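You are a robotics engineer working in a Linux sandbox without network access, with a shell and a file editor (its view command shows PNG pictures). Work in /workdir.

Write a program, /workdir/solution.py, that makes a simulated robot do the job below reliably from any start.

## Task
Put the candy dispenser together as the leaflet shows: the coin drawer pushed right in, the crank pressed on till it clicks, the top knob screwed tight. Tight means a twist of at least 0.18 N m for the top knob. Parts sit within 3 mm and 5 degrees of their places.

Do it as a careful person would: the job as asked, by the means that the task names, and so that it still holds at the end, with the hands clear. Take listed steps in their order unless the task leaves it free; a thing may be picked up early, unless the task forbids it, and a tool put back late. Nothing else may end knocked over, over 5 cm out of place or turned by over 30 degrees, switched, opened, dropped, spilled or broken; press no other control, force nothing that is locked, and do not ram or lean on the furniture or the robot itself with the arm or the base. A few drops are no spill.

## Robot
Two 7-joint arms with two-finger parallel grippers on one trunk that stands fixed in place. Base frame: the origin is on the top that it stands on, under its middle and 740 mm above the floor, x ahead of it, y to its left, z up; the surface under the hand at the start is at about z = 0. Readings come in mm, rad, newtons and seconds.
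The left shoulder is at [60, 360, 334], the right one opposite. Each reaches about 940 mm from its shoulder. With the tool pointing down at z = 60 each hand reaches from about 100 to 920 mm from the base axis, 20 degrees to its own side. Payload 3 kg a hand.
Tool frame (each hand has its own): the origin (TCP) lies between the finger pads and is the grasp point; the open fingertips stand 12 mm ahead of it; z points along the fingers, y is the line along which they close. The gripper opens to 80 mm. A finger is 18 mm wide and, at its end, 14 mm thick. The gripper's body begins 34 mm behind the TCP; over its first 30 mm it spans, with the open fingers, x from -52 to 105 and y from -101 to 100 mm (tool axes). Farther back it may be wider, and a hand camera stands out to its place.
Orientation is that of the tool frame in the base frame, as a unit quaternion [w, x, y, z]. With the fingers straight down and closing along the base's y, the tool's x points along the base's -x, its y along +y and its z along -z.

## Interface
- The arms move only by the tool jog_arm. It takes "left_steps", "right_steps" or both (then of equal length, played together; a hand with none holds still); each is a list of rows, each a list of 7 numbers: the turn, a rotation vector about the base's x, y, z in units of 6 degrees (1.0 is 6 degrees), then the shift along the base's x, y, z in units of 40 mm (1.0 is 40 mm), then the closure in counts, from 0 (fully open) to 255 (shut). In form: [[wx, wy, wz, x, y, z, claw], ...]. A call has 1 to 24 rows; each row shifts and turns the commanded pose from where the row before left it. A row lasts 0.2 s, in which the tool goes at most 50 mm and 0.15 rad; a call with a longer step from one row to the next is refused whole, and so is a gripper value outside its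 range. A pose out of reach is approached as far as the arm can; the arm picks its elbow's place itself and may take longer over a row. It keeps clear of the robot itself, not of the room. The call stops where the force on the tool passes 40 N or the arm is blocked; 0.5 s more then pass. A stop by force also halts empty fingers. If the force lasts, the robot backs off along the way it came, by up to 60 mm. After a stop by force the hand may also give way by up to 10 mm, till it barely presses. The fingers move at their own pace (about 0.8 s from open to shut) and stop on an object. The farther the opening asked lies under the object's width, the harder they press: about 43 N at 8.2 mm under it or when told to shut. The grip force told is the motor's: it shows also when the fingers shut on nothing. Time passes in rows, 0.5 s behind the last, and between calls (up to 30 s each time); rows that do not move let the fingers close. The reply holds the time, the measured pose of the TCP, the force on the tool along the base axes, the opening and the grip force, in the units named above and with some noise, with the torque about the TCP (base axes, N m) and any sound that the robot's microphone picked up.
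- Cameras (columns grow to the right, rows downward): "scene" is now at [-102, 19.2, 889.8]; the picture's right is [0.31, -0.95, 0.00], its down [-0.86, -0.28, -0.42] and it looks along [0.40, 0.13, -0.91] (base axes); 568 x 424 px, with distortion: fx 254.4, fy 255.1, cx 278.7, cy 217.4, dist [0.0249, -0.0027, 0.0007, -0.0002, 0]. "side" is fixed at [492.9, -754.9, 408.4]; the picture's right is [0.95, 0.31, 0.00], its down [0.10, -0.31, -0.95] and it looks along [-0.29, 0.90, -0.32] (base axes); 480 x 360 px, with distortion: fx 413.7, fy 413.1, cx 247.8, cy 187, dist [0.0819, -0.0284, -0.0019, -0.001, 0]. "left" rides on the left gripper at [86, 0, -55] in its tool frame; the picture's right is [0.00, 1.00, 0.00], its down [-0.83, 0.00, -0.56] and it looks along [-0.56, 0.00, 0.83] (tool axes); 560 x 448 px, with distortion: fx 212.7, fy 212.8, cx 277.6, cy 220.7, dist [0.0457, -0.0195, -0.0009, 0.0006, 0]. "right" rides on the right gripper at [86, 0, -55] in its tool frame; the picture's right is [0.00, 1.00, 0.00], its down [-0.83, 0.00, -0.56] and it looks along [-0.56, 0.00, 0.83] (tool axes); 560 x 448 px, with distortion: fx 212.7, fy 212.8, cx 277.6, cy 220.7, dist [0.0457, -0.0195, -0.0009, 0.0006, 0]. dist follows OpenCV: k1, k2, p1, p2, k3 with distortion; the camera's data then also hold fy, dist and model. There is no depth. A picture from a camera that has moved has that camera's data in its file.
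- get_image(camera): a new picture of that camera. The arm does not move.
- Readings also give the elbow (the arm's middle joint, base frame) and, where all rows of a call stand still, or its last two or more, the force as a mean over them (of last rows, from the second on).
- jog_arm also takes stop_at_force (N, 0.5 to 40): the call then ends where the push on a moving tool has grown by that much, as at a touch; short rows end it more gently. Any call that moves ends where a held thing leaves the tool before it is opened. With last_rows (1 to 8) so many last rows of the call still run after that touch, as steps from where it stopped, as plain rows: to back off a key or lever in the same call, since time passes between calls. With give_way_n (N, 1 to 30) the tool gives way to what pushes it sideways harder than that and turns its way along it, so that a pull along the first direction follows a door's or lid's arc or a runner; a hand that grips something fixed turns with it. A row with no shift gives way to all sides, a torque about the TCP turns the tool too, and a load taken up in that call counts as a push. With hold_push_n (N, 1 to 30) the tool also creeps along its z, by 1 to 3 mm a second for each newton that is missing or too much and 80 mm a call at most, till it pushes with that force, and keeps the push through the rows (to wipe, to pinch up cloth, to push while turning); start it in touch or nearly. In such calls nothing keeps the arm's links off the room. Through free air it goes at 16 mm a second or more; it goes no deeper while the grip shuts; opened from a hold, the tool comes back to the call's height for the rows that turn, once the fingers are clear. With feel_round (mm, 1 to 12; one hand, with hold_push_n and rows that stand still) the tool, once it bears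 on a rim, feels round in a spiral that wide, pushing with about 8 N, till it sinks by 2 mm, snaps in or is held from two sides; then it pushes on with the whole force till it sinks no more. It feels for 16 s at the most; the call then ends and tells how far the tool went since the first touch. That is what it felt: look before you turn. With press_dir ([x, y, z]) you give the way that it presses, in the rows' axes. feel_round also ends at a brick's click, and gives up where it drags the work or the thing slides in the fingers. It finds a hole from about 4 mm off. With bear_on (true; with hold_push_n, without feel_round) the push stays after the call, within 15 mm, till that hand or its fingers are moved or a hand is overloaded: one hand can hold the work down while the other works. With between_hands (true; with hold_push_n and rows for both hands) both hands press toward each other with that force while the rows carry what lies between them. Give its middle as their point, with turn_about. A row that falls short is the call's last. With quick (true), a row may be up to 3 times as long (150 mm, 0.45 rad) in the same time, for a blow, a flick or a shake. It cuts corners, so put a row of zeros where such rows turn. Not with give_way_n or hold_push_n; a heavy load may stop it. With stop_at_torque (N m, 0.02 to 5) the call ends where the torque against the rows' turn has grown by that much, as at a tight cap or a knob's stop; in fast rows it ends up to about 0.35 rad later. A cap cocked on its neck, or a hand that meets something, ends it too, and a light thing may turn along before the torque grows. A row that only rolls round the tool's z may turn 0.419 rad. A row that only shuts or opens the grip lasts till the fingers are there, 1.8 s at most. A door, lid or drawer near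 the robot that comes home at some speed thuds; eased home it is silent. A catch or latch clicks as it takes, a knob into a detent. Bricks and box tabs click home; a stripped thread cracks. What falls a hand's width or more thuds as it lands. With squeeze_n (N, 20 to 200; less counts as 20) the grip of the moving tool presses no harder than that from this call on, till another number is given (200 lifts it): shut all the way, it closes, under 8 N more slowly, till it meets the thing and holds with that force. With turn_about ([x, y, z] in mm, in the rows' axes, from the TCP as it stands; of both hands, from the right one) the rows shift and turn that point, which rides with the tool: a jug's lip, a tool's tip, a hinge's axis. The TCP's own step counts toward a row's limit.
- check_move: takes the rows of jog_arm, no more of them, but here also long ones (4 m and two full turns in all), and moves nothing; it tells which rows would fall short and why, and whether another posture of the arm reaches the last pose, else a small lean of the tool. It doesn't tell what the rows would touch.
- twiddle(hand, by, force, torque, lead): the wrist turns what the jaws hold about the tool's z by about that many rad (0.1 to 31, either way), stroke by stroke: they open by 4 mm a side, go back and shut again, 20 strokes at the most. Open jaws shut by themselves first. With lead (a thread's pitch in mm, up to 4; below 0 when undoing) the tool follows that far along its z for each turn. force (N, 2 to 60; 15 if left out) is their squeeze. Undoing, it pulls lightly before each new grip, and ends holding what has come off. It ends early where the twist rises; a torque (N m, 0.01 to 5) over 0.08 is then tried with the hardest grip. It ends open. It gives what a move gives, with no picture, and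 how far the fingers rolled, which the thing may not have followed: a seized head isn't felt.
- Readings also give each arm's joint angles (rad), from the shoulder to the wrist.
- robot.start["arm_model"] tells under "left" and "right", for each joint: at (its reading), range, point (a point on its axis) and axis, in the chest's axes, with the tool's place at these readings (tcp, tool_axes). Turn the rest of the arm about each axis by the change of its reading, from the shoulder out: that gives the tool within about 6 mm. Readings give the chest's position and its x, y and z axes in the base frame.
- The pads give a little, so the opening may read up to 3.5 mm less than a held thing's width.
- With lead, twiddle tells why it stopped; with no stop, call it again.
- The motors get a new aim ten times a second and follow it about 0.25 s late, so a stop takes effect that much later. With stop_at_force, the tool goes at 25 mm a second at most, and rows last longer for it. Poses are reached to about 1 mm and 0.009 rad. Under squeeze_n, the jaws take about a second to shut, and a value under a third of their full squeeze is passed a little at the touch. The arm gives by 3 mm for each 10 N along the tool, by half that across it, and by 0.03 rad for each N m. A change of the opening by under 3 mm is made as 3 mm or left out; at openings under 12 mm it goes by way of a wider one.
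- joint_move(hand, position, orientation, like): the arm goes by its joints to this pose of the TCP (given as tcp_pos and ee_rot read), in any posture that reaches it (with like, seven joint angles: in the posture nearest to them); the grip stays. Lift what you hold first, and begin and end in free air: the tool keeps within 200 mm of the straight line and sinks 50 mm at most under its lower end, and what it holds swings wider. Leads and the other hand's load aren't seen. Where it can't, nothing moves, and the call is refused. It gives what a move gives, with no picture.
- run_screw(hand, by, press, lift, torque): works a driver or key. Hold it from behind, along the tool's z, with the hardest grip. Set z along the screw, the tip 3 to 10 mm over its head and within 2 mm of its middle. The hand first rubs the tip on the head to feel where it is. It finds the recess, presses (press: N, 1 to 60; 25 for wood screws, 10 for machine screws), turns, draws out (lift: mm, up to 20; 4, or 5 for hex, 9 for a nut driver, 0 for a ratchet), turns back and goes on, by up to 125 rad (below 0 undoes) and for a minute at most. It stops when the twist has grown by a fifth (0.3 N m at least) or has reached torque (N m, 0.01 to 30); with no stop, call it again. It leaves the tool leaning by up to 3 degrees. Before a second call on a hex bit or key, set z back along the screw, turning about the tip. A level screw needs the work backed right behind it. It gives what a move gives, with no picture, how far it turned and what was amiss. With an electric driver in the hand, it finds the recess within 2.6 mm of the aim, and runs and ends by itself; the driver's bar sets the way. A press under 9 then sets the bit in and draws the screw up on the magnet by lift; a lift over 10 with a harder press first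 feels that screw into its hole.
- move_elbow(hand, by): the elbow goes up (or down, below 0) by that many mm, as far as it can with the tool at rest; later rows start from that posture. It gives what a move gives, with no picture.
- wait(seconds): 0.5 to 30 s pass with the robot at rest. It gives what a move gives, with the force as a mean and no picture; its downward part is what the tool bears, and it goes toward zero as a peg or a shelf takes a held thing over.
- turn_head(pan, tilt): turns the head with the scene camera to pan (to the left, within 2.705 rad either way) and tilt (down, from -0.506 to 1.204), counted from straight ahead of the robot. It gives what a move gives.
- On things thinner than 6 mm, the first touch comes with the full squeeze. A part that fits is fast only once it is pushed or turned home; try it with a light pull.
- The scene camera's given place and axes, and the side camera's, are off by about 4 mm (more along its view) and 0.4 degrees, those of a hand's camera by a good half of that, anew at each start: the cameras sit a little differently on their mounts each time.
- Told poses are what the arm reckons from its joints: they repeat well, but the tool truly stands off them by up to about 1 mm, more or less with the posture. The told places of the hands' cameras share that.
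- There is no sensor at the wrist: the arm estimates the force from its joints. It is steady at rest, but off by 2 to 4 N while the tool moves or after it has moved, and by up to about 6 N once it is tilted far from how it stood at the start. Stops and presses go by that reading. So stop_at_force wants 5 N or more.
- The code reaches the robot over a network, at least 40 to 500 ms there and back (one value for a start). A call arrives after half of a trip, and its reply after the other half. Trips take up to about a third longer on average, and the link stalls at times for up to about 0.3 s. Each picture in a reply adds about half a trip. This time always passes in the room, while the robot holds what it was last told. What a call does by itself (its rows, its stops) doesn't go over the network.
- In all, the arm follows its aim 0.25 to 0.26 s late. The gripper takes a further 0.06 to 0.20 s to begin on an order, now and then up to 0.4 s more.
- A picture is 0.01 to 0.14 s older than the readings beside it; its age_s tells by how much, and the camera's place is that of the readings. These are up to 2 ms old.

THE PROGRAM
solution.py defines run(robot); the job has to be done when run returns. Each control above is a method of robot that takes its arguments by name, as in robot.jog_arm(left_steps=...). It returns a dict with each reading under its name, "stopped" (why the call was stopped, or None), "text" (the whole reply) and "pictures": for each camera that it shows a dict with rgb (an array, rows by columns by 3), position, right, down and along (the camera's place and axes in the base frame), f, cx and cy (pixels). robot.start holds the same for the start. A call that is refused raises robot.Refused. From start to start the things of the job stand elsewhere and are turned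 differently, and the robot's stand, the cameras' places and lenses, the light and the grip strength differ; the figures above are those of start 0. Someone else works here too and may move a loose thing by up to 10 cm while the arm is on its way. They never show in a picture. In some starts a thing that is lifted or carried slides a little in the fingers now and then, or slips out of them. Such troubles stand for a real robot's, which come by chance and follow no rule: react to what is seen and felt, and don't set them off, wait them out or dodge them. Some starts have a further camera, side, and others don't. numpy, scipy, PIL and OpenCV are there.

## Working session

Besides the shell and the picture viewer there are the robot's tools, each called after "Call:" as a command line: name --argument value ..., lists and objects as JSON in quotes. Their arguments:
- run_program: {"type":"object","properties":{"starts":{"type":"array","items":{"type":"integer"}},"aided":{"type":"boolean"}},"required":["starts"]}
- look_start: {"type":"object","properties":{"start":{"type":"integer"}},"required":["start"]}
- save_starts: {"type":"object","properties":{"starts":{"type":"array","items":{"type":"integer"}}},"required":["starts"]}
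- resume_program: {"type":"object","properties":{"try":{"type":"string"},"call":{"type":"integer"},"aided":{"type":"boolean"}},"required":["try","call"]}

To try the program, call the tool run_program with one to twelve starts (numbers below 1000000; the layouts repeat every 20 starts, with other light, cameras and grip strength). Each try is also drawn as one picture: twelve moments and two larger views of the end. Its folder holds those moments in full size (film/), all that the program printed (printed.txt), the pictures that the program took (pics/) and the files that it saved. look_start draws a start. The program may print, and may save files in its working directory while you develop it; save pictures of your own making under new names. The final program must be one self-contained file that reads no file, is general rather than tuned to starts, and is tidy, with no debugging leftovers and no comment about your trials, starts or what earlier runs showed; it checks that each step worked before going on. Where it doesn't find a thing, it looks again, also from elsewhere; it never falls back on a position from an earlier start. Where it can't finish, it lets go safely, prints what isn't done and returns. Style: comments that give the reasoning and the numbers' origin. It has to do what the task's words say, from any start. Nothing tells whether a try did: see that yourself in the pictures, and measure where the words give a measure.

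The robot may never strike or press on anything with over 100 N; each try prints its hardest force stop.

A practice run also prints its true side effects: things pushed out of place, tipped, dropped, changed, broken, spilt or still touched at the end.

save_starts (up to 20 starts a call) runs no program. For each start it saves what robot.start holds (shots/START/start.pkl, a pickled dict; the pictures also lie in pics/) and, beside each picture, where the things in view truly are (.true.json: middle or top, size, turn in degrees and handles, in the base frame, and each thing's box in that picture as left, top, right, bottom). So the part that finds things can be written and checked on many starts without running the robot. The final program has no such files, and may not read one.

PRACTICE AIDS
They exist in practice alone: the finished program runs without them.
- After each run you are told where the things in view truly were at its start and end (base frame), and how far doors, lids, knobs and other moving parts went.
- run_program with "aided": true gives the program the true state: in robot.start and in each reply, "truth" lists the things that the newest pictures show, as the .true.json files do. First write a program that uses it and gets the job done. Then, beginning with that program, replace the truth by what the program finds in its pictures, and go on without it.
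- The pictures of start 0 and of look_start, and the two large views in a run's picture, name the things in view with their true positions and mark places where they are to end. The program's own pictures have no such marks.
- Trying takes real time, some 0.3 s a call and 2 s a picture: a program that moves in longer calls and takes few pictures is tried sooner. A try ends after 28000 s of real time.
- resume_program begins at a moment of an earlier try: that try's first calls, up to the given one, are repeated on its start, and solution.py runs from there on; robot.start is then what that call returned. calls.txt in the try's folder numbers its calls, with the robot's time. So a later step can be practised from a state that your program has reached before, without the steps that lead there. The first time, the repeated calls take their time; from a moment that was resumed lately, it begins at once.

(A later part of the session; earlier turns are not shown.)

Call:
run_program --starts '[103,104,117,118,119,120]' --aided true

```text
start 103: the program ran to its end; ended at 398 s after 132 calls; force stops 1, the hardest at 41 N; side effects: none; picture: runs/034_start103/film.png
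truly, at the start (base frame, mm): candy dispenser base middle [202.0, 175.0, 134.0], turned 30.0 degrees; dispensing wheel middle [200.0, 322.0, 11.0], turned 5.0 degrees; guard plate middle [371.0, 90.0, 9.0], turned -128.0 degrees; globe gasket middle [147.0, 20.0, 5.0], turned -13.0 degrees; dispenser globe middle [463.0, 273.0, 53.0], turned -91.0 degrees; top ring middle [337.0, -142.0, 6.0], turned 37.0 degrees; dispenser dome middle [406.0, 436.0, 14.0], turned 154.0 degrees; coin drawer middle [164.0, 571.0, 11.0], turned 47.0 degrees; dispenser crank middle [75.0, -180.0, 9.0], turned 104.0 degrees; top knob middle [190.0, -196.0, 13.0], turned -113.0 degrees; leaflet middle [548.0, -196.0, 133.0], turned -91.0 degrees
truly, at the end (base frame, mm): candy dispenser base middle [202.0, 175.0, 134.0], turned 30.0 degrees; dispensing wheel middle [200.0, 322.0, 11.0], turned 5.0 degrees; guard plate middle [371.0, 90.0, 9.0], turned -128.0 degrees; globe gasket middle [147.0, 20.0, 5.0], turned -13.0 degrees; dispenser globe middle [383.0, 367.0, 57.0], turned 167.0 degrees; top ring middle [337.0, -142.0, 6.0], turned 37.0 degrees; dispenser dome middle [406.0, 436.0, 14.0], turned 154.0 degrees; coin drawer middle [164.0, 571.0, 11.0], turned 47.0 degrees; dispenser crank middle [75.0, -180.0, 9.0], turned 104.0 degrees; top knob middle [190.0, -196.0, 13.0], turned -113.0 degrees
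.10 5.70
 214/141 v13 take globe left lean 51 cost 0.59
 215/141 v14 find globe 0.80 | true-est [-3.   4.   4.5]
 217/141 v15 lying globe 0.18 392 | true-est [-2.7  5.   4.5]
 217/141 v15 find globe 0.79 | true-est [0.  1.  4.5]
 224/141 v15 SETBACK a finger met something on the way down [d04]
 231/142 v16 find globe 0.78 | true-est [-4.   3.   4.5]
 231/142 v16 here inf
 231/154 v16 station [210. 175.] -75 [] 0.10 inf
 231/159 v16 station [260. 175.] -90 [] 0.30 inf
 231/163 v16 station [199.8 175.9] 30 ['globe'] 2.10 5.30
 267/171 v16 take globe right lean 30 cost 0.81
 270/171 v17 find globe 0.78 | true-est [ 0.  -2.   4.5]
 273/172 v18 lying globe 0.15 392 | true-est [-1.6  4.7  4.5]
 273/172 v18 find globe 0.83 | true-est [0.  4.  4.5]
 284/172 v18    > stopped in row 1 (right hand): the force on the tool passed its limit at 41 N (the readings are from after the stop); the commanded pose is now the measured one
 284/172 v18 SETBACK the jaws did not shut on it [d05]
 298/173 v19 find globe 0.42 | true-est [-1.   0.   5.5]
 298/173 v19 here inf
 298/187 v19 station [210. 175.] -75 [] 0.10 inf
 298/191 v19 station [260. 175.] -90 [] 0.30 inf
 298/191 v19 station [285. 200.] 0 [] 0.40 inf
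 298/196 v19 station [199.8 175.9] 30 ['globe'] 2.00 5.80
 336/203 v19 take globe right lean -27 cost 0.93
 338/203 v20 find globe 0.33 | true-est [ 6.  -2.   5.5]
 341/204 v21 lying globe 0.13 367 | true-est [-0.6 -7.8  5.5]
 341/204 v21 find globe 0.41 | true-est [-12.  -17.    5.5]
 341/204 v21 SETBACK the globe has been moved [d06]
 353/205 v22 find globe 0.50 | true-est [-1.   0.   5.5]
 353/205 v22 here inf
 353/219 v22 station [210. 175.] -75 [] 0.10 inf
 353/224 v22 station [260. 175.] -90 [] 0.30 inf
 353/224 v22 station [285. 200.] 0 [] 0.40 inf
 353/228 v22 station [199.8 175.9] 30 ['globe'] 2.00 5.70
 384/236 v22 take globe left lean 42 cost 0.61
 386/236 v23 find globe 0.56 | true-est [-3.   4.   5.5]
 388/236 v24 lying globe 0.18 392 | true-est [-3.7  0.6  5.5]
 388/236 v24 find globe 0.61 | true-est [-3.   7.   5.5]
 395/236 v24 SETBACK a finger met something on the way down [d07]
Not done: placing the base, putting on the coin drawer, pushing the drawer home, putting on the crank, putting on the dispensing wheel, putting on the guard plate, putting on the globe gasket, putting on the globe, putting on the top ring, putting on the dome, putting on the top knob, tightening the knob. It failed because a finger met something on the way down.
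 398/236 v24 END

start 104: the program ran to its end; ended at 655 s after 351 calls; force stops 0; side effects: gum globe on the floor; picture: runs/034_start104/film.png
truly, at the start (base frame, mm): candy dispenser base middle [160.0, -149.0, 134.0], turned 34.0 degrees; dispensing wheel middle [238.0, 32.0, 11.0], turned 132.0 degrees; guard plate middle [354.0, -512.0, 9.0], turned 179.0 degrees; globe gasket middle [210.0, -329.0, 5.0], turned 95.0 degrees; dispenser globe middle [459.0, 7.0, 53.0], turned 1.0 degrees; top ring middle [398.0, -381.0, 6.0], turned 2.0 degrees; dispenser dome middle [497.0, 208.0, 14.0], turned 88.0 degrees; coin drawer middle [177.0, 244.0, 11.0], turned 37.0 degrees; dispenser crank middle [167.0, -604.0, 9.0], turned 148.0 degrees; top knob middle [109.0, -455.0, 13.0], turned -147.0 degrees; leaflet middle [594.0, -420.0, 133.0], turned -90.0 degrees
truly, at the end (base frame, mm): candy dispenser base middle [153.0, -148.0, 134.0], turned 93.0 degrees; dispensing wheel middle [151.0, -148.0, 111.0], turned 91.0 degrees; guard plate middle [151.0, -148.0, 131.0], turned -28.0 degrees; globe gasket middle [151.0, -150.0, 127.0], turned 72.0 degrees; dispenser globe middle [411.0, 1541.0, -683.0], turned -35.0 degrees; top ring middle [398.0, -381.0, 6.0], turned 2.0 degrees; dispenser dome middle [497.0, 208.0, 14.0], turned 88.0 degrees; coin drawer middle [194.0, -146.0, 20.0], turned 93.0 degrees; dispenser crank middle [223.0, -145.0, 72.0], turned 93.0 degrees; top knob middle [109.0, -455.0, 13.0], turned -147.0 degrees
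99 | true-est [ 0.8  1.9 -0.4] yaw 0
 505/ 80 v41 rod [ 0.3  0.7 -0. ] 0.78 88
 505/ 80 v41 in hand gasket 6.60 (0.74, 125, array([1.7, 0.2, 1.2]), array([-0. , -0.4, -0.4])) (0.83, 126, array([2.1, 0.3, 1.4]), array([-0.1, -1.1, -0.1])) | true-est [-2.1  0.4  0.8]
 511/ 80 v42 base 0.53 140 | true-est [0.3 1.4 0.1] yaw -0
 511/ 80 v42 in hand gasket 6.60 (0.72, 127, array([0.1, 0.1, 0.3]), array([-0. , -0.6, -0. ])) (0.74, 126, array([0.9, 0.3, 0. ]), array([ 0.2, -0.8,  0.6])) | true-est [ 0.4 -0.1  0.8]
 515/ 80 v42 down 0.00 | true-est [ 0.1 -0.4  0.2]
 518/ 80 v43 seated gasket [ 0.9 -2.8  3.5] [ 0.8  0.3 -0. ] 0.48 157 | true-est [ 0.3 -0.5  0.3]
 522/ 81 v43 STEP putting on the globe
 525/ 82 v43 take globe left lean 0 cost 0.13
 527/ 82 v44 find globe 0.86 | true-est [1.  5.  0.5]
 530/ 82 v45 lying globe 0.51 386 | true-est [0.5 0.7 0.5]
 546/ 83 v45    > heard: thud
 546/ 83 v45    > stopped (left hand): the held thing left the tool; the commanded pose is now the measured one
 546/ 83 v45 SETBACK it slipped out of the fingers [d03]
 551/ 83 v45    > heard: thud, thud
 557/ 84 v46 find globe 0.45 | true-est [ 201.  2096.  -735.5]
 566/ 89 v46 take globe right lean 51 cost 0.44
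 568/ 89 v47 find globe 0.06 | true-est [ 301.  1977.  -735.5]
 570/ 90 v48 lying globe 0.01 392 | true-est [ 200.  2095.2 -735.5]
 570/ 90 v48 find globe 0.01 | true-est [ 295.  1974.  -735.5]
 570/ 90 v48 SETBACK it is not where it was [d04]
 577/ 90 v49 find globe 0.09 | true-est [ -90.  1829.  -735.5]
 582/ 91 v50 find globe 0.17 | true-est [ -75.  2270.  -735.5]
 589/ 92 v51 find globe 0.08 | true-est [ -96.  2111.  -735.5]
 594/ 93 v52 find globe 0.09 | true-est [ 309.  1976.  -735.5]
 600/ 94 v53 find globe 0.07 | true-est [ 315.  1424.  -735.5]
 608/ 95 v54 find globe 0.07 | true-est [ -99.  1838.  -735.5]
 619/ 97 v56 find globe 0.08 | true-est [ 420.  1547.  -735.5]
 628/ 99 v57 find globe 0.10 | true-est [ 417.  1541.  -735.5]
 641/101 v59 find globe 0.16 | true-est [ 414.  1541.  -735.5]
 655/104 v61 find globe 0.32 | true-est [ 408.  1541.  -735.5]
 655/105 v61 SETBACK no arm can get there [d05]
 655/106 v61 SETBACK no arm can get there [d06]
 655/106 v61 SETBACK no arm can get there [d07]
 655/107 v61 SETBACK no arm can get there [d08]
 655/108 v61 SETBACK no arm can get there [d09]
Not done: putting on the globe, putting on the top ring, putting on the dome, putting on the top knob, tightening the knob. It failed because no arm can get there.
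 655/108 v61 END

start 117: the program ran to its end; ended at 267 s after 126 calls; force stops 0; side effects: none; picture: runs/034_start117/film.png
truly, at the start (base frame, mm): candy dispenser base middle [420.0, 91.0, 134.0], turned 75.0 degrees; dispensing wheel middle [251.0, -76.0, 11.0], turned 102.0 degrees; guard plate middle [307.0, -322.0, 9.0], turned -69.0 degrees; globe gasket middle [263.0, 66.0, 5.0], turned 70.0 degrees; dispenser globe middle [454.0, 267.0, 53.0], turned -115.0 degrees; top ring middle [395.0, -123.0, 6.0], turned 96.0 degrees; dispenser dome middle [320.0, 428.0, 14.0], turned 17.0 degrees; coin drawer middle [283.0, 249.0, 11.0], turned 78.0 degrees; dispenser crank middle [156.0, -272.0, 9.0], turned 41.0 degrees; top knob middle [266.0, -191.0, 13.0], turned 100.0 degrees; leaflet middle [588.0, -212.0, 133.0], turned -90.0 degrees
truly, at the end (base frame, mm): candy dispenser base middle [482.0, 97.0, 134.0], turned -45.0 degrees; dispensing wheel middle [251.0, -76.0, 11.0], turned 102.0 degrees; guard plate middle [307.0, -322.0, 9.0], turned -69.0 degrees; globe gasket middle [263.0, 66.0, 5.0], turned 70.0 degrees; dispenser globe middle [454.0, 267.0, 53.0], turned -115.0 degrees; top ring middle [395.0, -123.0, 6.0], turned 96.0 degrees; dispenser dome middle [320.0, 428.0, 14.0], turned 17.0 degrees; coin drawer middle [454.0, 68.0, 20.0], turned -45.0 degrees; dispenser crank middle [156.0, -272.0, 9.0], turned 41.0 degrees; top knob middle [266.0, -191.0, 13.0], turned 100.0 degrees; leaflet middle [588.0, -212.0, 133.0], turned -90.0 degrees
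n [410. 100.] 15 [] 0.10 inf
  44/ 33 v5 station [416.8  90. ] 135 [] 0.00 inf
  44/ 34 v5 station [460. 100.] 30 [] 0.20 inf
  44/ 34 v5 station [460. 100.] 150 [] 0.20 inf
  44/ 39 v5 station [485. 100.] -135 [] 0.30 2.80
  71/ 40 v6 base 0.90 391 | true-est [-0.  -0.   0.3] yaw -0
 104/ 40 v7 find base 0.86 | true-est [-4.  1.  0.] yaw -135
 104/ 41 v7 front [None, None, None, None]
 114/ 41 v8 front [None, None, None, np.float64(1.0)]
 122/ 42 v9 front [np.float64(1.0), None, None, np.float64(1.0)]
 127/ 43 v10 front [np.float64(1.0), None, np.float64(0.014583089772844405), np.float64(1.0)]
 127/ 47 v10 here 1.95
 127/ 47 v10 STEP putting on the coin drawer
 150/ 64 v10 take drawer left lean 42 cost 4.13
 152/ 64 v11 find drawer 0.87 | true-est [ 0.8 -1.4  0. ] yaw -2
 152/ 64 v11 find globe 0.69 | true-est [5.  1.  0.5]
 156/ 65 v12 lying drawer 0.89 155 | true-est [ 0.3 -1.3 -0. ] yaw -0
 189/ 66 v12 take drawer left lean 45 cost 1.21
 191/ 66 v13 find drawer 0.89 | true-est [2.1 3.  0. ] yaw 0
 191/ 66 v13 find globe 0.01 | true-est [ -36.  -365.     0.5]
 194/ 66 v14 lying drawer 0.70 166 | true-est [ 1.   0.3 -0. ] yaw 0
 208/ 67 v15 base 0.72 54 | true-est [-0.6 -1.3 -0. ] yaw -0
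 212/ 67 v16 base 0.69 207 | true-est [-0.6  0.3 -0.3] yaw -0
 218/ 67 v17 doorstep 0.53 [1.  0.7 0. ] | true-est [-1.  -0.8 -0. ] yaw 0
 218/ 67 v17 base 0.80 183 | true-est [-0.3  0.3 -0.8] yaw -0
 235/ 67 v18 base 0.62 229 | true-est [-0.2  0.2  0.3] yaw -0
 235/ 67 v18 deep 0.00 0.15 | true-est [-1.2 -0.4  0. ] yaw 0
 240/ 67 v18 STEP pushing the drawer home
 243/ 68 v19 base 0.74 552 | true-est [ 0.  -1.9  0.3] yaw -0
 247/ 68 v20 base 0.61 212 | true-est [-0.5  0.4 -0.4] yaw -0
 260/ 68 v21 base 0.51 282 | true-est [-0.2  0.5 -0.5] yaw 0
 260/ 68 v21 out 0.16 [-3.2 -4.3 -0.3] | true-est [-0.4 -0.7  0. ] yaw 0
 264/ 68 v21 STEP putting on the crank
 264/ 70 v21 SETBACK no arm can get there [d01]
 267/ 71 v21 SETBACK no arm can get there [d02]
 267/ 73 v21 SETBACK no arm can get there [d03]
 267/ 74 v21 SETBACK no arm can get there [d04]
 267/ 76 v21 SETBACK no arm can get there [d05]
 267/ 77 v21 SETBACK no arm can get there [d06]
 267/ 79 v21 SETBACK no arm can get there [d07]
Not done: putting on the crank, putting on the dispensing wheel, putting on the guard plate, putting on the globe gasket, putting on the globe, putting on the top ring, putting on the dome, putting on the top knob, tightening the knob. It failed because no arm can get there.
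 267/ 79 v21 END

start 118: the program ran to its end; ended at 1283 s after 702 calls; force stops 0; side effects: none; picture: runs/034_start118/film.png
truly, at the start (base frame, mm): candy dispenser base middle [371.0, 12.0, 134.0], turned 161.0 degrees; dispensing wheel middle [180.0, 212.0, 11.0], turned 23.0 degrees; guard plate middle [358.0, -271.0, 9.0], turned -139.0 degrees; globe gasket middle [190.0, 90.0, 5.0], turned -9.0 degrees; dispenser globe middle [370.0, 320.0, 53.0], turned 154.0 degrees; top ring middle [237.0, -116.0, 6.0], turned -84.0 degrees; dispenser dome middle [343.0, 528.0, 14.0], turned 153.0 degrees; coin drawer middle [190.0, 444.0, 11.0], turned -159.0 degrees; dispenser crank middle [391.0, -425.0, 9.0], turned -104.0 degrees; top knob middle [103.0, -187.0, 13.0], turned -70.0 degrees; leaflet middle [583.0, -245.0, 133.0], turned -89.0 degrees
truly, at the end (base frame, mm): candy dispenser base middle [367.0, 9.0, 134.0], turned 134.0 degrees; dispensing wheel middle [366.0, 7.0, 111.0], turned 14.0 degrees; guard plate middle [365.0, 8.0, 131.0], turned 16.0 degrees; globe gasket middle [365.0, 7.0, 127.0], turned -8.0 degrees; dispenser globe middle [365.0, 6.0, 179.0], turned 92.0 degrees; top ring middle [365.0, 7.0, 230.0], turned -70.0 degrees; dispenser dome middle [366.0, 8.0, 245.0], turned 78.0 degrees; coin drawer middle [396.0, 36.0, 20.0], turned 134.0 degrees; dispenser crank middle [417.0, 58.0, 72.0], turned 134.0 degrees; top knob middle [469.0, 420.0, 13.0], turned -10.0 degrees
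 1.2  0.   0.3  2.1 -0.   1.1  0.4] [d21]
 936/102 v80 barred left [ 102.  -189.    20.3] [ 1.6  0.  -0.1  2.1  0.   1.1 -1.1] [d22]
 936/102 v80 SETBACK no arm can get there [d23]
 949/108 v80 take knob left lean -27 cost 0.36
 950/108 v81 find knob 0.89 | true-est [-1. -3.  0.]
 954/108 v82 lying knob 0.77 93 | true-est [-0.1  0.1 -0. ]
 989/110 v82 take knob left lean 0 cost 0.25
 991/110 v83 find knob 0.93 | true-est [-3. -2.  0.]
 994/111 v84 lying knob 0.73 92 | true-est [-1.1 -0.5 -0. ]
1014/112 v86 base 0.20 766 | true-est [-1.3 -1.2 -0. ] yaw -1
1014/112 v86 SETBACK the base is not where it was [d24]
1040/113 v87 find base 0.73 | true-est [-8. -9.  0.] yaw 44
1040/113 v87 front [None, None, None, None]
1047/114 v88 front [np.float64(0.15012674282735247), None, None, None]
1053/115 v88 take knob left lean 0 cost 0.47
1055/115 v89 find knob 0.92 | true-est [0. 0. 0.]
1058/115 v90 lying knob 0.77 91 | true-est [-0.2 -1.2 -0. ]
1080/116 v92 base 0.12 930 | true-est [ -5.6 -27.7  -0.1] yaw 33
1080/116 v92 SETBACK the base is not where it was [d25]
1108/118 v93 find base 0.70 | true-est [-2.  0.  0.] yaw 44
1108/118 v93 front [None, None, None, None]
1119/119 v94 front [np.float64(0.0), None, None, None]
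1123/120 v94 take knob left lean 0 cost 0.40
1125/120 v95 find knob 0.92 | true-est [4. 2. 0.]
1128/120 v96 lying knob 0.66 92 | true-est [ 0.1 -0.4 -0. ]
1147/121 v98 base 0.20 767 | true-est [-2.2 -2.3 -0. ] yaw 5
1147/121 v98 SETBACK the base is not where it was [d26]
1171/122 v99 find base 0.75 | true-est [-8. -6.  0.] yaw 44
1171/123 v99 front [None, None, None, None]
1176/123 v100 front [np.float64(0.0), None, None, None]
1180/124 v100 take knob left lean 0 cost 0.32
1181/125 v101 find knob 0.93 | true-est [1. 2. 0.]
1184/125 v102 lying knob 0.70 92 | true-est [ 0.2  0.9 -0. ]
1203/126 v104 base 0.18 763 | true-est [-5.9 -6.8 -0. ] yaw 2
1203/126 v104 SETBACK the base is not where it was [d27]
1228/127 v105 find base 0.70 | true-est [-5. -3.  0.] yaw 44
1228/127 v105 front [None, None, None, None]
1233/128 v106 front [np.float64(0.0), None, None, None]
1238/129 v106 take knob left lean 0 cost 0.64
1240/129 v107 find knob 0.93 | true-est [ 1. -3.  0.]
1243/129 v108 lying knob 0.83 91 | true-est [ 0.4 -1.3 -0. ]
1263/130 v110 base 0.25 927 | true-est [ 5.3 -0.7 -0.1] yaw 4
1263/130 v110 SETBACK the base is not where it was [d28]
Not done: putting on the top knob, tightening the knob. It failed because the base is not where it was.
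1282/131 v110 END

start 119: the program ran to its end; ended at 263 s after 140 calls; force stops 0; side effects: none; picture: runs/034_start119/film.png
truly, at the start (base frame, mm): candy dispenser base middle [181.0, 135.0, 134.0], turned -29.0 degrees; dispensing wheel middle [187.0, 297.0, 11.0], turned 65.0 degrees; guard plate middle [390.0, -142.0, 9.0], turned 24.0 degrees; globe gasket middle [251.0, -47.0, 5.0], turned -68.0 degrees; dispenser globe middle [371.0, 258.0, 53.0], turned -174.0 degrees; top ring middle [390.0, 117.0, 6.0], turned -148.0 degrees; dispenser dome middle [328.0, 443.0, 14.0], turned -145.0 degrees; coin drawer middle [201.0, 419.0, 11.0], turned 13.0 degrees; dispenser crank middle [77.0, -209.0, 9.0], turned -19.0 degrees; top knob middle [134.0, -88.0, 13.0], turned 179.0 degrees; leaflet middle [576.0, -106.0, 133.0], turned -86.0 degrees
truly, at the end (base frame, mm): candy dispenser base middle [179.0, 136.0, 134.0], turned 120.0 degrees; dispensing wheel middle [187.0, 297.0, 11.0], turned 65.0 degrees; guard plate middle [390.0, -142.0, 9.0], turned 24.0 degrees; globe gasket middle [251.0, -47.0, 5.0], turned -68.0 degrees; dispenser globe middle [381.0, -331.0, 53.0], turned 171.0 degrees; top ring middle [390.0, 117.0, 6.0], turned -148.0 degrees; dispenser dome middle [328.0, 443.0, 14.0], turned -145.0 degrees; coin drawer middle [214.0, 157.0, 20.0], turned 120.0 degrees; dispenser crank middle [77.0, -209.0, 9.0], turned -19.0 degrees; top knob middle [134.0, -88.0, 13.0], turned 179.0 degrees
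21 v4 front [np.float64(1.0), np.float64(0.9869171899368115), None, np.float64(0.0)]
  18/ 21 v4 STEP placing the base
  18/ 21 v4 here inf
  18/ 34 v4 station [210. 150.] -45 [] 0.20 inf
  18/ 39 v4 station [179.7 136. ] 30 ['globe'] 2.00 6.10
  18/ 43 v4 station [210. 100.] -45 ['gasket'] 2.30 inf
  18/ 48 v4 station [210. 150.] -75 ['gasket'] 2.20 inf
  51/ 56 v4 take globe right lean 42 cost 1.84
  52/ 56 v5 find globe 0.79 | true-est [3.  1.  0.5]
  54/ 56 v6 lying globe 0.67 392 | true-est [ 1.5 -0.3  0.5]
  90/ 58 v7 base 0.74 552 | true-est [0.8 1.6 1. ] yaw -0
 133/ 59 v8 find base 0.92 | true-est [-1.  3.  0.] yaw 30
 133/ 59 v8 front [None, None, None, None]
 136/ 60 v9 front [np.float64(0.0), None, None, None]
 136/ 65 v9 here 4.13
 136/ 65 v9 STEP putting on the coin drawer
 152/ 71 v9 take drawer left lean 30 cost 7.39
 154/ 72 v10 find drawer 0.83 | true-est [ 3.4 -1.8  0. ] yaw 3
 157/ 72 v11 lying drawer 0.83 173 | true-est [ 0.8 -0.2  0. ] yaw 0
 184/ 73 v11 take drawer left lean 45 cost 1.27
 186/ 73 v12 find drawer 0.88 | true-est [ 2.1 -2.   0. ] yaw 0
 188/ 73 v13 lying drawer 0.60 142 | true-est [ 2.3 -1.3 -0. ] yaw 0
 203/ 74 v14 base 0.46 67 | true-est [ 2.2  2.  -0. ] yaw 0
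 206/ 74 v15 base 0.51 208 | true-est [ 0.6  0.5 -1.4] yaw 0
 213/ 74 v16 doorstep 0.36 [-0.3 -0.3  0. ] | true-est [ 0.4  0.2 -0. ] yaw -0
 213/ 74 v16 base 0.50 196 | true-est [ 0.3  0.3 -0.2] yaw 0
 234/ 75 v17 base 0.51 235 | true-est [ 0.  -0.2 -2. ] yaw 0
 234/ 75 v17 deep 0.00 0.58 | true-est [0.9 0.2 0.2] yaw 0
 239/ 75 v17 STEP pushing the drawer home
 242/ 75 v18 base 0.65 553 | true-est [2.1 2.2 0.4] yaw 0
 245/ 75 v19 base 0.51 216 | true-est [ 0.2  0.4 -0.2] yaw 0
 255/ 75 v20 base 0.45 287 | true-est [-0.5 -0.7  0.6] yaw 0
 255/ 75 v20 out 0.20 [ 9.   4.  -0.2] | true-est [0.3 0.7 0. ] yaw 0
 259/ 75 v20 STEP putting on the crank
 259/ 78 v20 SETBACK no arm can get there [d01]
 263/ 80 v20 SETBACK no arm can get there [d02]
 263/ 82 v20 SETBACK no arm can get there [d03]
 263/ 85 v20 SETBACK no arm can get there [d04]
 263/ 87 v20 SETBACK no arm can get there [d05]
 263/ 90 v20 SETBACK no arm can get there [d06]
 263/ 93 v20 SETBACK no arm can get there [d07]
Not done: putting on the crank, putting on the dispensing wheel, putting on the guard plate, putting on the globe gasket, putting on the globe, putting on the top ring, putting on the dome, putting on the top knob, tightening the knob. It failed because no arm can get there.
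 263/ 93 v20 END

start 120: the program ran to its end; ended at 1121 s after 483 calls; force stops 0; side effects: none; picture: runs/034_start120/film.png
truly, at the start (base frame, mm): candy dispenser base middle [402.0, 8.0, 134.0], turned -79.0 degrees; dispensing wheel middle [105.0, 510.0, 11.0], turned 14.0 degrees; guard plate middle [224.0, -260.0, 9.0], turned -94.0 degrees; globe gasket middle [135.0, 20.0, 5.0], turned -177.0 degrees; dispenser globe middle [439.0, 307.0, 53.0], turned -180.0 degrees; top ring middle [371.0, -134.0, 6.0], turned -91.0 degrees; dispenser dome middle [386.0, 570.0, 14.0], turned 58.0 degrees; coin drawer middle [301.0, 313.0, 11.0], turned -11.0 degrees; dispenser crank middle [285.0, -102.0, 14.0], turned -115.0 degrees; top knob middle [69.0, -169.0, 13.0], turned 148.0 degrees; leaflet middle [593.0, -85.0, 133.0], turned -91.0 degrees
truly, at the end (base frame, mm): candy dispenser base middle [386.0, 23.0, 134.0], turned -47.0 degrees; dispensing wheel middle [388.0, 25.0, 111.0], turned -167.0 degrees; guard plate middle [387.0, 25.0, 131.0], turned 75.0 degrees; globe gasket middle [388.0, 25.0, 127.0], turned -103.0 degrees; dispenser globe middle [387.0, 25.0, 178.0], turned 118.0 degrees; top ring middle [387.0, 25.0, 229.0], turned -76.0 degrees; dispenser dome middle [388.0, 25.0, 245.0], turned -25.0 degrees; coin drawer middle [357.0, -5.0, 20.0], turned -46.0 degrees; dispenser crank middle [335.0, -25.0, 72.0], turned 133.0 degrees; top knob middle [388.0, 25.0, 271.0], turned 156.0 degrees; leaflet middle [593.0, -85.0, 133.0], turned -91.0 degrees
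the top knob
 824/108 v66 barred left [  69.  -171.    20.3] [-0.   0.5  1.7  2.1 -0.5  1.2 -0.4] [d08]
 824/108 v66 barred left [  69.  -171.    20.3] [-0.   0.5  1.7  2.1 -0.5  1.2 -0.2] [d09]
 824/108 v66 barred left [  69.  -171.    20.3] [-0.1  0.3  1.7  2.1 -0.4  1.1  0.5] [d10]
 824/108 v66 barred left [  69.  -171.    20.3] [-0.1  0.4  1.7  2.1 -0.5  1.2  0.1] [d11]
 824/108 v66 barred left [  69.  -171.    20.3] [-0.1  0.4  1.7  2.1 -0.5  1.2 -2. ] [d12]
 824/108 v66 barred left [  69.  -171.    20.3] [ 0.6 -0.1  0.9  2.1  0.1  1.1 -2.4] [d13]
 824/108 v66 barred left [  69.  -171.    20.3] [ 0.   0.6  1.7  2.1 -0.6  1.2 -3.5] [d14]
 824/108 v66 barred left [  69.  -171.    20.3] [-0.   0.5  1.7  2.1 -0.5  1.2 -0.7] [d15]
 824/108 v66 barred left [  69.  -171.    20.3] [ 0.6 -0.1  0.9  2.1  0.1  1.1 -1.1] [d16]
 824/108 v66 SETBACK no arm can get there [d17]
 824/109 v66 barred left [  69.  -171.    20.3] [ 0.6 -0.1  0.9  2.1  0.1  1.1 -0.1] [d18]
 824/109 v66 SETBACK no arm can get there [d19]
 838/114 v66 take knob left lean -14 cost 0.62
 839/115 v67 find knob 0.92 | true-est [-2. -3.  0.]
 842/115 v68 lying knob 0.70 92 | true-est [-0.3 -0.6 -0. ]
 874/116 v68 take knob left lean 0 cost 0.24
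 876/116 v69 find knob 0.93 | true-est [-2.  1.  0.]
 879/116 v70 lying knob 0.86 91 | true-est [-0.4 -0.6 -0. ]
 902/118 v72 base 0.42 779 | true-est [0.3 0.2 0.2] yaw -1
 902/118 v72 rod [-0.1 -0.  -0. ] 0.50 12
 902/118 v72 in hand knob 26.60 (0.61, 66, array([ 0.1, -0.1, -0.6]), array([ 0. , -0.6,  0. ])) (0.63, 65, array([ 0.1, -0.3, -0.6]), array([-0.6, -0.8, -0. ])) | true-est [-0.  -0.6  0.1]
 912/118 v72 threading 265.54 | true-est [ 0.1 -1.1 -1.5]
 912/118 v72 down 0.00 | true-est [ 0.1 -1.1 -1.5]
 915/118 v72 STEP tightening the knob
 918/119 v73 base 0.40 393 | true-est [-0.4  0.2  0.1] yaw -1
 980/119 v73 twiddle 0.20 12.01 None [387.6  24.8 282.4] | true-est [-0.5 -0.9  4. ]
1025/119 v73 twiddle 0.20 12.01 None [387.1  25.5 279.6] | true-est [-0.5 -0.9  2. ]
1076/119 v73 twiddle 0.20 12.01 None [387.4  25.6 276.7] | true-est [-0.5 -0.9  0. ]
1101/119 v73 twiddle 0.20 1.55 the twist at the wrist rose to the torque asked for [387.2  25.7 276. ] | true-est [-0.5 -0.9 -1. ]
1116/119 v73 twiddle 0.40 0.45 the twist at the wrist rose to the torque asked for [387.3  27.  276.4] | true-est [ 0.5 -0.9 -1. ]
1119/119 v74 seated knob [-0.1 -0.6  1.5] [0.1 0.1 0. ] 0.50 92 | true-est [ 0.5 -0.9 -1. ]
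The candy dispenser is put together.
1121/119 v74 END
```

```bash
cd /workdir; grep -n "" runs/034_start103/printed.txt | sed -n 13,40p | cut -c1-200; awk '$1>=50 && $1<=110' runs/034_start103/full.txt | cut -c1-230; echo; awk '$1>=524 && $1<=553' runs/034_start104/full.txt | cut -c1-230; grep -h "slipped\|slid" runs/0[23]*/printed.txt | cut -c1-100
```

```text
13:  22/ 21 v4 front [np.float64(0.9948536577606588), np.float64(0.9932540899137674), None, np.float64(0.0)]
14:  22/ 21 v4 STEP placing the base
15:  22/ 21 v4 here inf
16:  22/ 33 v4 station [210. 175.] -75 [] 0.10 7.10
17:  22/ 38 v4 station [260. 175.] -90 [] 0.30 6.00
18:  22/ 43 v4 station [199.8 175.9] 30 ['globe'] 2.10 5.60
19:  54/ 51 v4 take globe right lean 30 cost 0.56
20:  56/ 51 v5 find globe 0.56 | true-est [ 5.  -2.   0.5]
21:  59/ 51 v6 lying globe 0.78 392 | true-est [ 0.9 -1.   0.5]
22:  68/ 51 v6    > stopped in row 8 (right hand): the held thing left the tool; the commanded pose is now the measured one
23:  68/ 51 v6 SETBACK it slipped out of the fingers [d01]
24:  84/ 52 v7 find globe 0.76 | true-est [ 5.  -2.   5.5]
25:  84/ 52 v7 here inf
26:  84/ 65 v7 station [210. 175.] -75 [] 0.10 inf
27:  84/ 69 v7 station [260. 175.] -90 [] 0.30 inf
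28:  84/ 74 v7 station [210. 175.] 30 ['globe'] 2.10 5.50
29: 115/ 81 v7 take globe left lean 51 cost 0.61
30: 116/ 81 v8 find globe 0.78 | true-est [3.  5.  5.5]
31: 120/ 82 v9 lying globe 0.16 392 | true-est [2.4 1.9 5.5]
32: 120/ 82 v9 find globe 0.84 | true-est [6.  5.  5.5]
33: 127/ 82 v9 SETBACK a finger met something on the way down [d02]
34: 135/ 82 v10 find globe 0.74 | true-est [-4.   2.   4.5]
35: 135/ 82 v10 here inf
36: 135/ 94 v10 station [210. 175.] -75 [] 0.10 inf
37: 135/ 98 v10 station [260. 175.] -90 [] 0.30 inf
38: 135/103 v10 station [210. 175.] 30 ['globe'] 2.10 5.50
39: 164/110 v10 take globe left lean 42 cost 0.60
40: 165/110 v11 find globe 0.72 | true-est [-3.   3.   4.5]
54.4 v4 joint_move right   | pos [521.9, 213.0, 331.2] F [0.8, -0.2, 1.2] M [0.02, -0.02, -0.09] gap 80.0 | 
55.8 v4 jog_arm right 3 rows d=[ 0.2 -0.1  0.5] claw 0  | pos [521.9, 212.5, 332.4] F [1.0, -0.9, 1.0] M [0.08, 0.0, -0.11] gap 80.0 | 
57.1 v5 jog_arm right 2 rows d=[  0.2   0.4 -70.6] claw 0  | pos [522.5, 213.0, 261.9] F [1.4, -0.8, 0.8] M [-0.1, 0.31, 0.0] gap 80.0 | 
58.8 v5 jog_arm right 5 rows d=[-37.5  37.  -91.1] claw 0  | pos [485.0, 250.0, 170.6] F [-0.1, -0.1, 0.7] M [-0.24, 0.03, -0.26] gap 80.0 | 
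60.9 v6 jog_arm right 5 rows d=[-13.7  14.8 -33.5] claw 0  | pos [471.1, 264.9, 136.7] F [-0.7, -0.9, 1.2] M [-0.19, -0.12, -0.11] gap 80.0 | 
64.0 v6 jog_arm right 12 rows d=[ -9.    9.1 -22.1] claw 0 {'stop_at_force': 8.0} | pos [462.5, 273.8, 114.6] F [-0.2, -0.1, 2.2] M [-0.15, 0.06, -0.13] gap 80.0 | 
65.7 v6 jog_arm right 1 rows d=[0. 0. 0.] claw 255  | pos [462.6, 273.7, 114.8] F [0.0, 0.0, 2.2] M [-0.17, 0.03, -0.12] gap 67.2 | 
68.2 v6 jog_arm right 17 rows d=[ 59.3 -61.2 333.8] claw 255  | pos [495.8, 238.9, 198.1] F [0.1, -0.1, 1.4] M [-0.1, 0.08, -0.03] gap 0.0 | stopped in row 8 (right hand): the held thing left the tool; the commanded pose is now th
69.6 v6 jog_arm right 1 rows d=[0. 0. 0.] claw 198  | pos [495.9, 238.7, 198.6] F [-0.1, 0.2, 0.5] M [-0.11, 0.14, -0.02] gap 17.9 | 
73.0 v6 jog_arm right 14 rows d=[ 26.  -26.2 250. ] claw 198  | pos [521.9, 213.0, 448.2] F [0.0, -1.1, 0.5] M [-0.02, 0.09, -0.17] gap 17.9 | 
76.1 v6 joint_move right   | pos [607.6, -309.2, 546.5] F [-1.7, 0.5, 0.3] M [-0.41, -0.32, -0.13] gap 17.9 | 
78.9 v6 joint_move right   | pos [290.5, -639.4, 469.6] F [0.2, 0.1, 1.2] M [-0.13, 0.24, -0.2] gap 17.9 | 
83.0 v6 joint_move left   | pos [535.9, 239.1, 351.8] F [-1.1, -0.4, -1.7] M [0.1, 0.08, -0.13] gap 80.0 | 
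84.0 v6 jog_arm left 1 rows d=[0. 0. 0.] claw 0  | pos [536.0, 239.1, 351.7] F [-1.1, -0.4, -1.7] M [0.09, 0.09, -0.13] gap 80.0 | 

525.2 v43 joint_move left   | pos [459.6, 2.7, 332.3] F [-0.4, 1.0, -1.9] M [-0.13, -0.09, -0.01] gap 24.6 | 
527.3 v43 jog_arm left 3 rows d=[-0.6  0.3 -0.3] claw 0  | pos [458.6, 2.9, 331.6] F [-0.3, 0.4, -2.1] M [-0.03, -0.1, 0.01] gap 80.0 | 
529.8 v44 jog_arm left 6 rows d=[   0.4    0.1 -154.9] claw 0  | pos [458.7, 2.4, 177.0] F [-0.9, 0.3, 1.0] M [0.05, -0.05, 0.09] gap 80.0 | 
532.1 v45 jog_arm left 5 rows d=[ -0.2   3.9 -39.3] claw 0  | pos [458.3, 6.4, 137.3] F [-0.4, 1.6, 1.2] M [-0.14, 0.02, -0.02] gap 80.0 | 
535.2 v45 jog_arm left 12 rows d=[  0.2  -0.1 -25.6] claw 0 {'stop_at_force': 8.0} | pos [458.4, 7.1, 112.4] F [0.3, 1.6, -1.7] M [-0.07, 0.07, 0.01] gap 80.0 | 
536.6 v45 jog_arm left 3 rows d=[ 0.1 -0.8 -0.7] claw 0  | pos [458.8, 6.2, 111.2] F [0.8, 1.5, -1.0] M [-0.12, 0.07, 0.04] gap 80.0 | 
538.5 v45 jog_arm left 1 rows d=[0. 0. 0.] claw 255  | pos [458.8, 6.2, 111.2] F [0.7, 1.8, -1.0] M [-0.15, 0.05, 0.03] gap 66.4 | 
542.3 v45 jog_arm left 15 rows d=[ -0.2  -3.3 334. ] claw 255  | pos [458.2, 3.1, 446.6] F [-0.4, 1.7, -1.0] M [-0.17, -0.09, 0.04] gap 66.4 | 
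543.8 v45 joint_move right   | pos [289.9, -640.0, 470.0] F [-0.4, 0.4, 0.2] M [-0.11, -0.12, 0.19] gap 39.2 | 
545.5 v45 joint_move left   | pos [271.0, -166.8, 445.0] F [-5.5, -1.1, -1.3] M [0.1, -0.44, 0.04] gap 27.0 | stopped (left hand): the held thing left the tool; the commanded pose is now the measured one
547.0 v45 jog_arm left 1 rows d=[0. 0. 0.] claw 112  | pos [276.7, -164.1, 444.5] F [-0.6, 1.3, -1.2] M [-0.04, -0.12, 0.03] gap 45.4 | 
549.5 v45 joint_move left   | pos [502.0, 278.1, 507.2] F [-0.5, 0.8, -0.1] M [-0.06, 0.11, -0.04] gap 45.4 | 
551.4 v45 joint_move left   | pos [289.8, 640.4, 470.1] F [-0.5, 2.9, -0.8] M [-0.32, -0.16, 0.08] gap 45.4 | 
 201/ 53 v18 SETBACK it slipped out of the fingers
 657/120 v42 SETBACK it slid in the fingers
  68/ 51 v6 SETBACK it slipped out of the fingers [d01]
 546/ 83 v45 SETBACK it slipped out of the fingers [d03]
```

View /workdir/runs/034_start103/film.png

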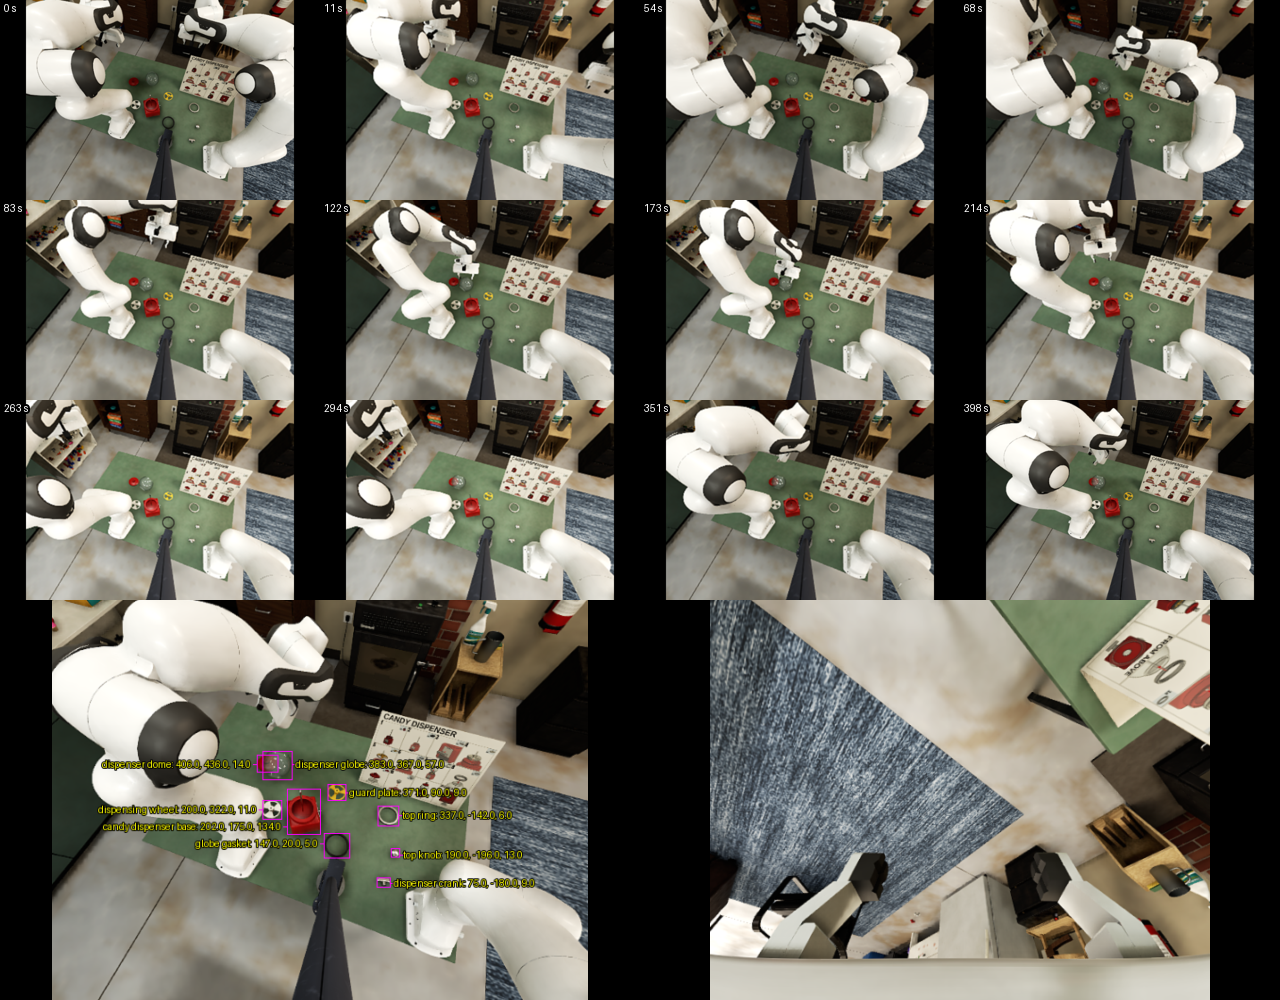

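```bash
cd /workdir && awk '$1>=190 && $1<=203' runs/028_start116/full.txt | cut -c1-230; grep -n "globe" runs/028_start116/printed.txt | cut -c1-200 | tail -12; awk '$1>=500 && $1<=542' runs/028_start116/full.txt | cut -c1-200; grep -n "joint_move" runs/034_start104/calls.txt | awk '$2>540 && $2<548'; grep -n "" runs/034_start103/calls.txt | awk '$2>60 && $2<70'
```

```text
191.0 v17 jog_arm left 5 rows d=[  -0.   -0. -168.] claw 32  | pos [167.4, -121.9, 163.9] F [0.6, -0.6, 1.7] M [0.18, 0.01, 0.01] gap 69.8 | 
192.6 v17 jog_arm left 5 rows d=[-40.6 -33.3 -91.3] claw 32  | pos [127.0, -155.4, 71.9] F [0.0, 0.7, 0.4] M [0.01, -0.01, 0.01] gap 69.8 | 
194.4 v18 jog_arm left 5 rows d=[-14.8 -11.4 -33. ] claw 32  | pos [111.8, -166.6, 39.0] F [0.0, -0.2, 0.4] M [0.1, -0.03, 0.04] gap 69.8 | 
197.4 v18 jog_arm left 12 rows d=[ -9.6  -8.6 -22.6] claw 32 {'stop_at_force': 8.0} | pos [102.4, -175.0, 16.7] F [-0.7, 0.4, -0.1] M [-0.07, -0.07, 0.19] gap 69.8 | 
199.1 v18 jog_arm left 1 rows d=[0. 0. 0.] claw 255  | pos [102.4, -175.0, 16.7] F [-0.7, 0.2, 0.1] M [-0.06, -0.05, 0.17] gap 45.3 | 
201.3 v18 jog_arm left 17 rows d=[ 64.7  53.6 322.3] claw 255  | pos [148.3, -137.2, 121.7] F [-0.1, -0.8, -0.5] M [0.09, -0.16, -0.17] gap 0.0 | stopped in row 9 (left hand): the held thing left the tool; the commanded pose is no
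202.3 v18 jog_arm left 1 rows d=[0. 0. 0.] claw 198  | pos [148.5, -137.5, 121.7] F [-0.6, -0.5, 0.0] M [0.06, -0.18, -0.16] gap 18.0 | 
50: 275/ 71 v22 find globe 0.01 | true-est [-30.   -2.    0.5]
81: 435/ 82 v36 STEP putting on the globe gasket
84: 462/ 88 v37 find globe 0.71 | true-est [-1.   1.   0.5]
93: 493/ 90 v42 STEP putting on the globe
94: 496/ 91 v42 take globe right lean 0 cost 0.19
95: 497/ 91 v43 find globe 0.86 | true-est [2.  1.  0.5]
96: 499/ 91 v44 lying globe 0.41 387 | true-est [-0.6 -0.2  0.5]
99: 515/ 92 v46 in hand globe 66.50 (0.28, 358, array([-0.4, -0.1,  0. ]), array([-0.1, -0.1, -0. ])) (0.29, 358, array([-0.5, -0.4,  0. ]), array([-0.3, -0. , -0. ])) | true-est [ 0.1  0.7 -0. ]
101: 520/ 93 v47 in hand globe 66.50 (0.35, 357, array([-0. , -0. ,  0.1]), array([-0.1, -0.1, -0. ])) (0.36, 358, array([ 0. , -0.1,  0.1]), array([-0.2, -0.2, -0. ])) | true-est [-0.   0.1  0.3]
106: 532/ 94 v49 in hand globe 66.10 (0.33, 356, array([0.1, 0. , 2.4]), array([0.1, 0.3, 0. ])) (0.33, 356, array([ 1.6, -0.2,  2.4]), array([ 0., -1.,  0.])) | true-est [ 0.7 -0.1 -2.5]
108: 537/ 94 v50 in hand globe 66.10 (0.33, 356, array([-0.1,  0. ,  0.1]), array([-0. ,  0.1,  0. ])) (0.33, 356, array([-0.1,  0. ,  0.1]), array([-0. ,  0.1,  0. ])) | true-est [-0.2 -0.1  0.5]
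110: 545/ 94 v51 seated globe [ 0.2  0.1 -0.5] [0.  0.3 0. ] 0.34 392 | true-est [ 0.7 -0.2  0. ]
500.9 v44 jog_arm right 5 rows d=[  3.8   3.  -38.6] claw 0  | pos [373.1, 261.1, 137.7] F [-0.1, 0.0, -0.8] M [-0.16, -0.1, 0.21] gap 79.6 | 
503.9 v44 jog_arm right 12 rows d=[  0.5   0.1 -26. ] claw 0 {'stop_at_force': 8.0} | pos [373.2, 261.5, 111.5] F [-0.2, -1.0, -0.6] M [0.11, 0.02, 0.17] gap 79.6 | 
505.4 v44 jog_arm right 1 rows d=[0. 0. 0.] claw 255  | pos [373.2, 261.4, 111.6] F [-0.4, -1.4, -0.3] M [0.11, 0.0, 0.16] gap 66.5 | 
509.1 v44 jog_arm right 15 rows d=[ -4.5  -3.1 333.9] claw 255  | pos [368.9, 257.9, 444.9] F [0.5, -0.9, -2.2] M [0.01, -0.04, 0.14] gap 66.5 | 
511.4 v44 joint_move right   | pos [432.7, 123.1, 445.6] F [0.0, 0.1, -0.6] M [-0.09, 0.08, 0.13] gap 66.5 | 
512.8 v44 jog_arm right 4 rows d=[  0.1  -0.  -46.1] claw 255  | pos [433.1, 123.3, 399.9] F [-0.1, -1.1, -3.0] M [0.07, 0.03, 0.06] gap 66.5 | 
514.9 v45 jog_arm right 7 rows d=[-88.8 -55.   -0.4] claw 255  | pos [343.9, 67.9, 399.0] F [-0.3, -1.2, -1.4] M [0.15, 0.03, 0.07] gap 66.5 | 
516.4 v46 jog_arm right 3 rows d=[63.9 -3.2  0.5] claw 255  | pos [408.0, 64.3, 399.3] F [-1.8, 0.1, -2.8] M [-0.17, -0.19, 0.09] gap 66.5 | 
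519.8 v46 jog_arm right 14 rows d=[  -0.2    0.4 -141.3] claw 255  | pos [407.8, 64.6, 257.7] F [-0.6, -0.6, -2.4] M [-0.02, -0.07, 0.26] gap 66.5 | 
521.5 v47 jog_arm right 4 rows d=[-0.4  0.  -9.6] claw 255  | pos [407.3, 64.8, 248.3] F [0.5, 0.4, -1.3] M [0.11, 0.12, 0.2] gap 66.5 | 
523.5 v47 jog_arm right 8 rows d=[  0.1  -0.2 -10.2] claw 255 {'stop_at_force': 6.0} | pos [407.3, 65.3, 242.8] F [-0.1, -0.4, -0.8] M [-0.04, 0.06, 0.15] gap 66.5 | stopped in row 7 (right hand): the
525.0 v47 jog_arm right 5 rows d=[ 0.1 -0.7 -4.7] claw 255 {'stop_at_force': 6.0} | pos [407.4, 65.0, 242.8] F [0.1, -1.5, -0.6] M [0.08, 0.13, 0.24] gap 66.5 | stopped in row 4 (right hand): the forc
527.1 v47 jog_arm right 8 rows d=[  0.    0.  202.8] claw 255  | pos [407.5, 64.5, 446.3] F [-1.4, -0.5, -2.6] M [-0.03, -0.22, 0.11] gap 66.5 | 
528.9 v47 joint_move right   | pos [447.6, 113.8, 445.9] F [0.9, -0.6, -3.0] M [-0.03, 0.01, 0.14] gap 66.1 | 
530.3 v47 jog_arm right 4 rows d=[ -0.2  -0.6 -46.3] claw 255  | pos [447.3, 112.4, 399.0] F [0.9, -0.1, -1.3] M [-0.11, 0.06, 0.19] gap 66.1 | 
532.4 v48 jog_arm right 7 rows d=[-99.7 -28.3   0.6] claw 255  | pos [347.9, 84.2, 399.6] F [-0.2, -1.4, -2.5] M [0.2, 0.0, 0.1] gap 66.1 | 
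534.0 v49 jog_arm right 3 rows d=[ 58.5 -19.2   2.5] claw 255  | pos [406.8, 64.6, 401.5] F [-0.6, -0.3, -2.7] M [-0.11, -0.04, 0.19] gap 66.1 | 
537.4 v49 jog_arm right 14 rows d=[  -0.4    0.4 -140.9] claw 255  | pos [406.0, 65.1, 262.1] F [0.6, -0.1, 0.4] M [-0.01, 0.04, 0.26] gap 66.1 | 
539.1 v50 jog_arm right 4 rows d=[  1.2   0.1 -11.4] claw 255  | pos [407.6, 64.7, 250.1] F [-1.8, -2.2, -3.3] M [0.15, -0.15, 0.21] gap 66.1 | 
540.3 v50 jog_arm right 3 rows d=[-0.4  0.5  0.6] claw 255  | pos [407.4, 65.5, 250.8] F [-1.0, -1.7, -2.0] M [0.04, -0.14, 0.2] gap 66.1 | 
280:280 543.8 s joint_move
281:281 545.5 s joint_move
27:27 60.9 s jog_arm
28:28 64.0 s jog_arm
29:29 65.7 s jog_arm
30:30 68.2 s jog_arm
31:31 69.6 s jog_arm
```

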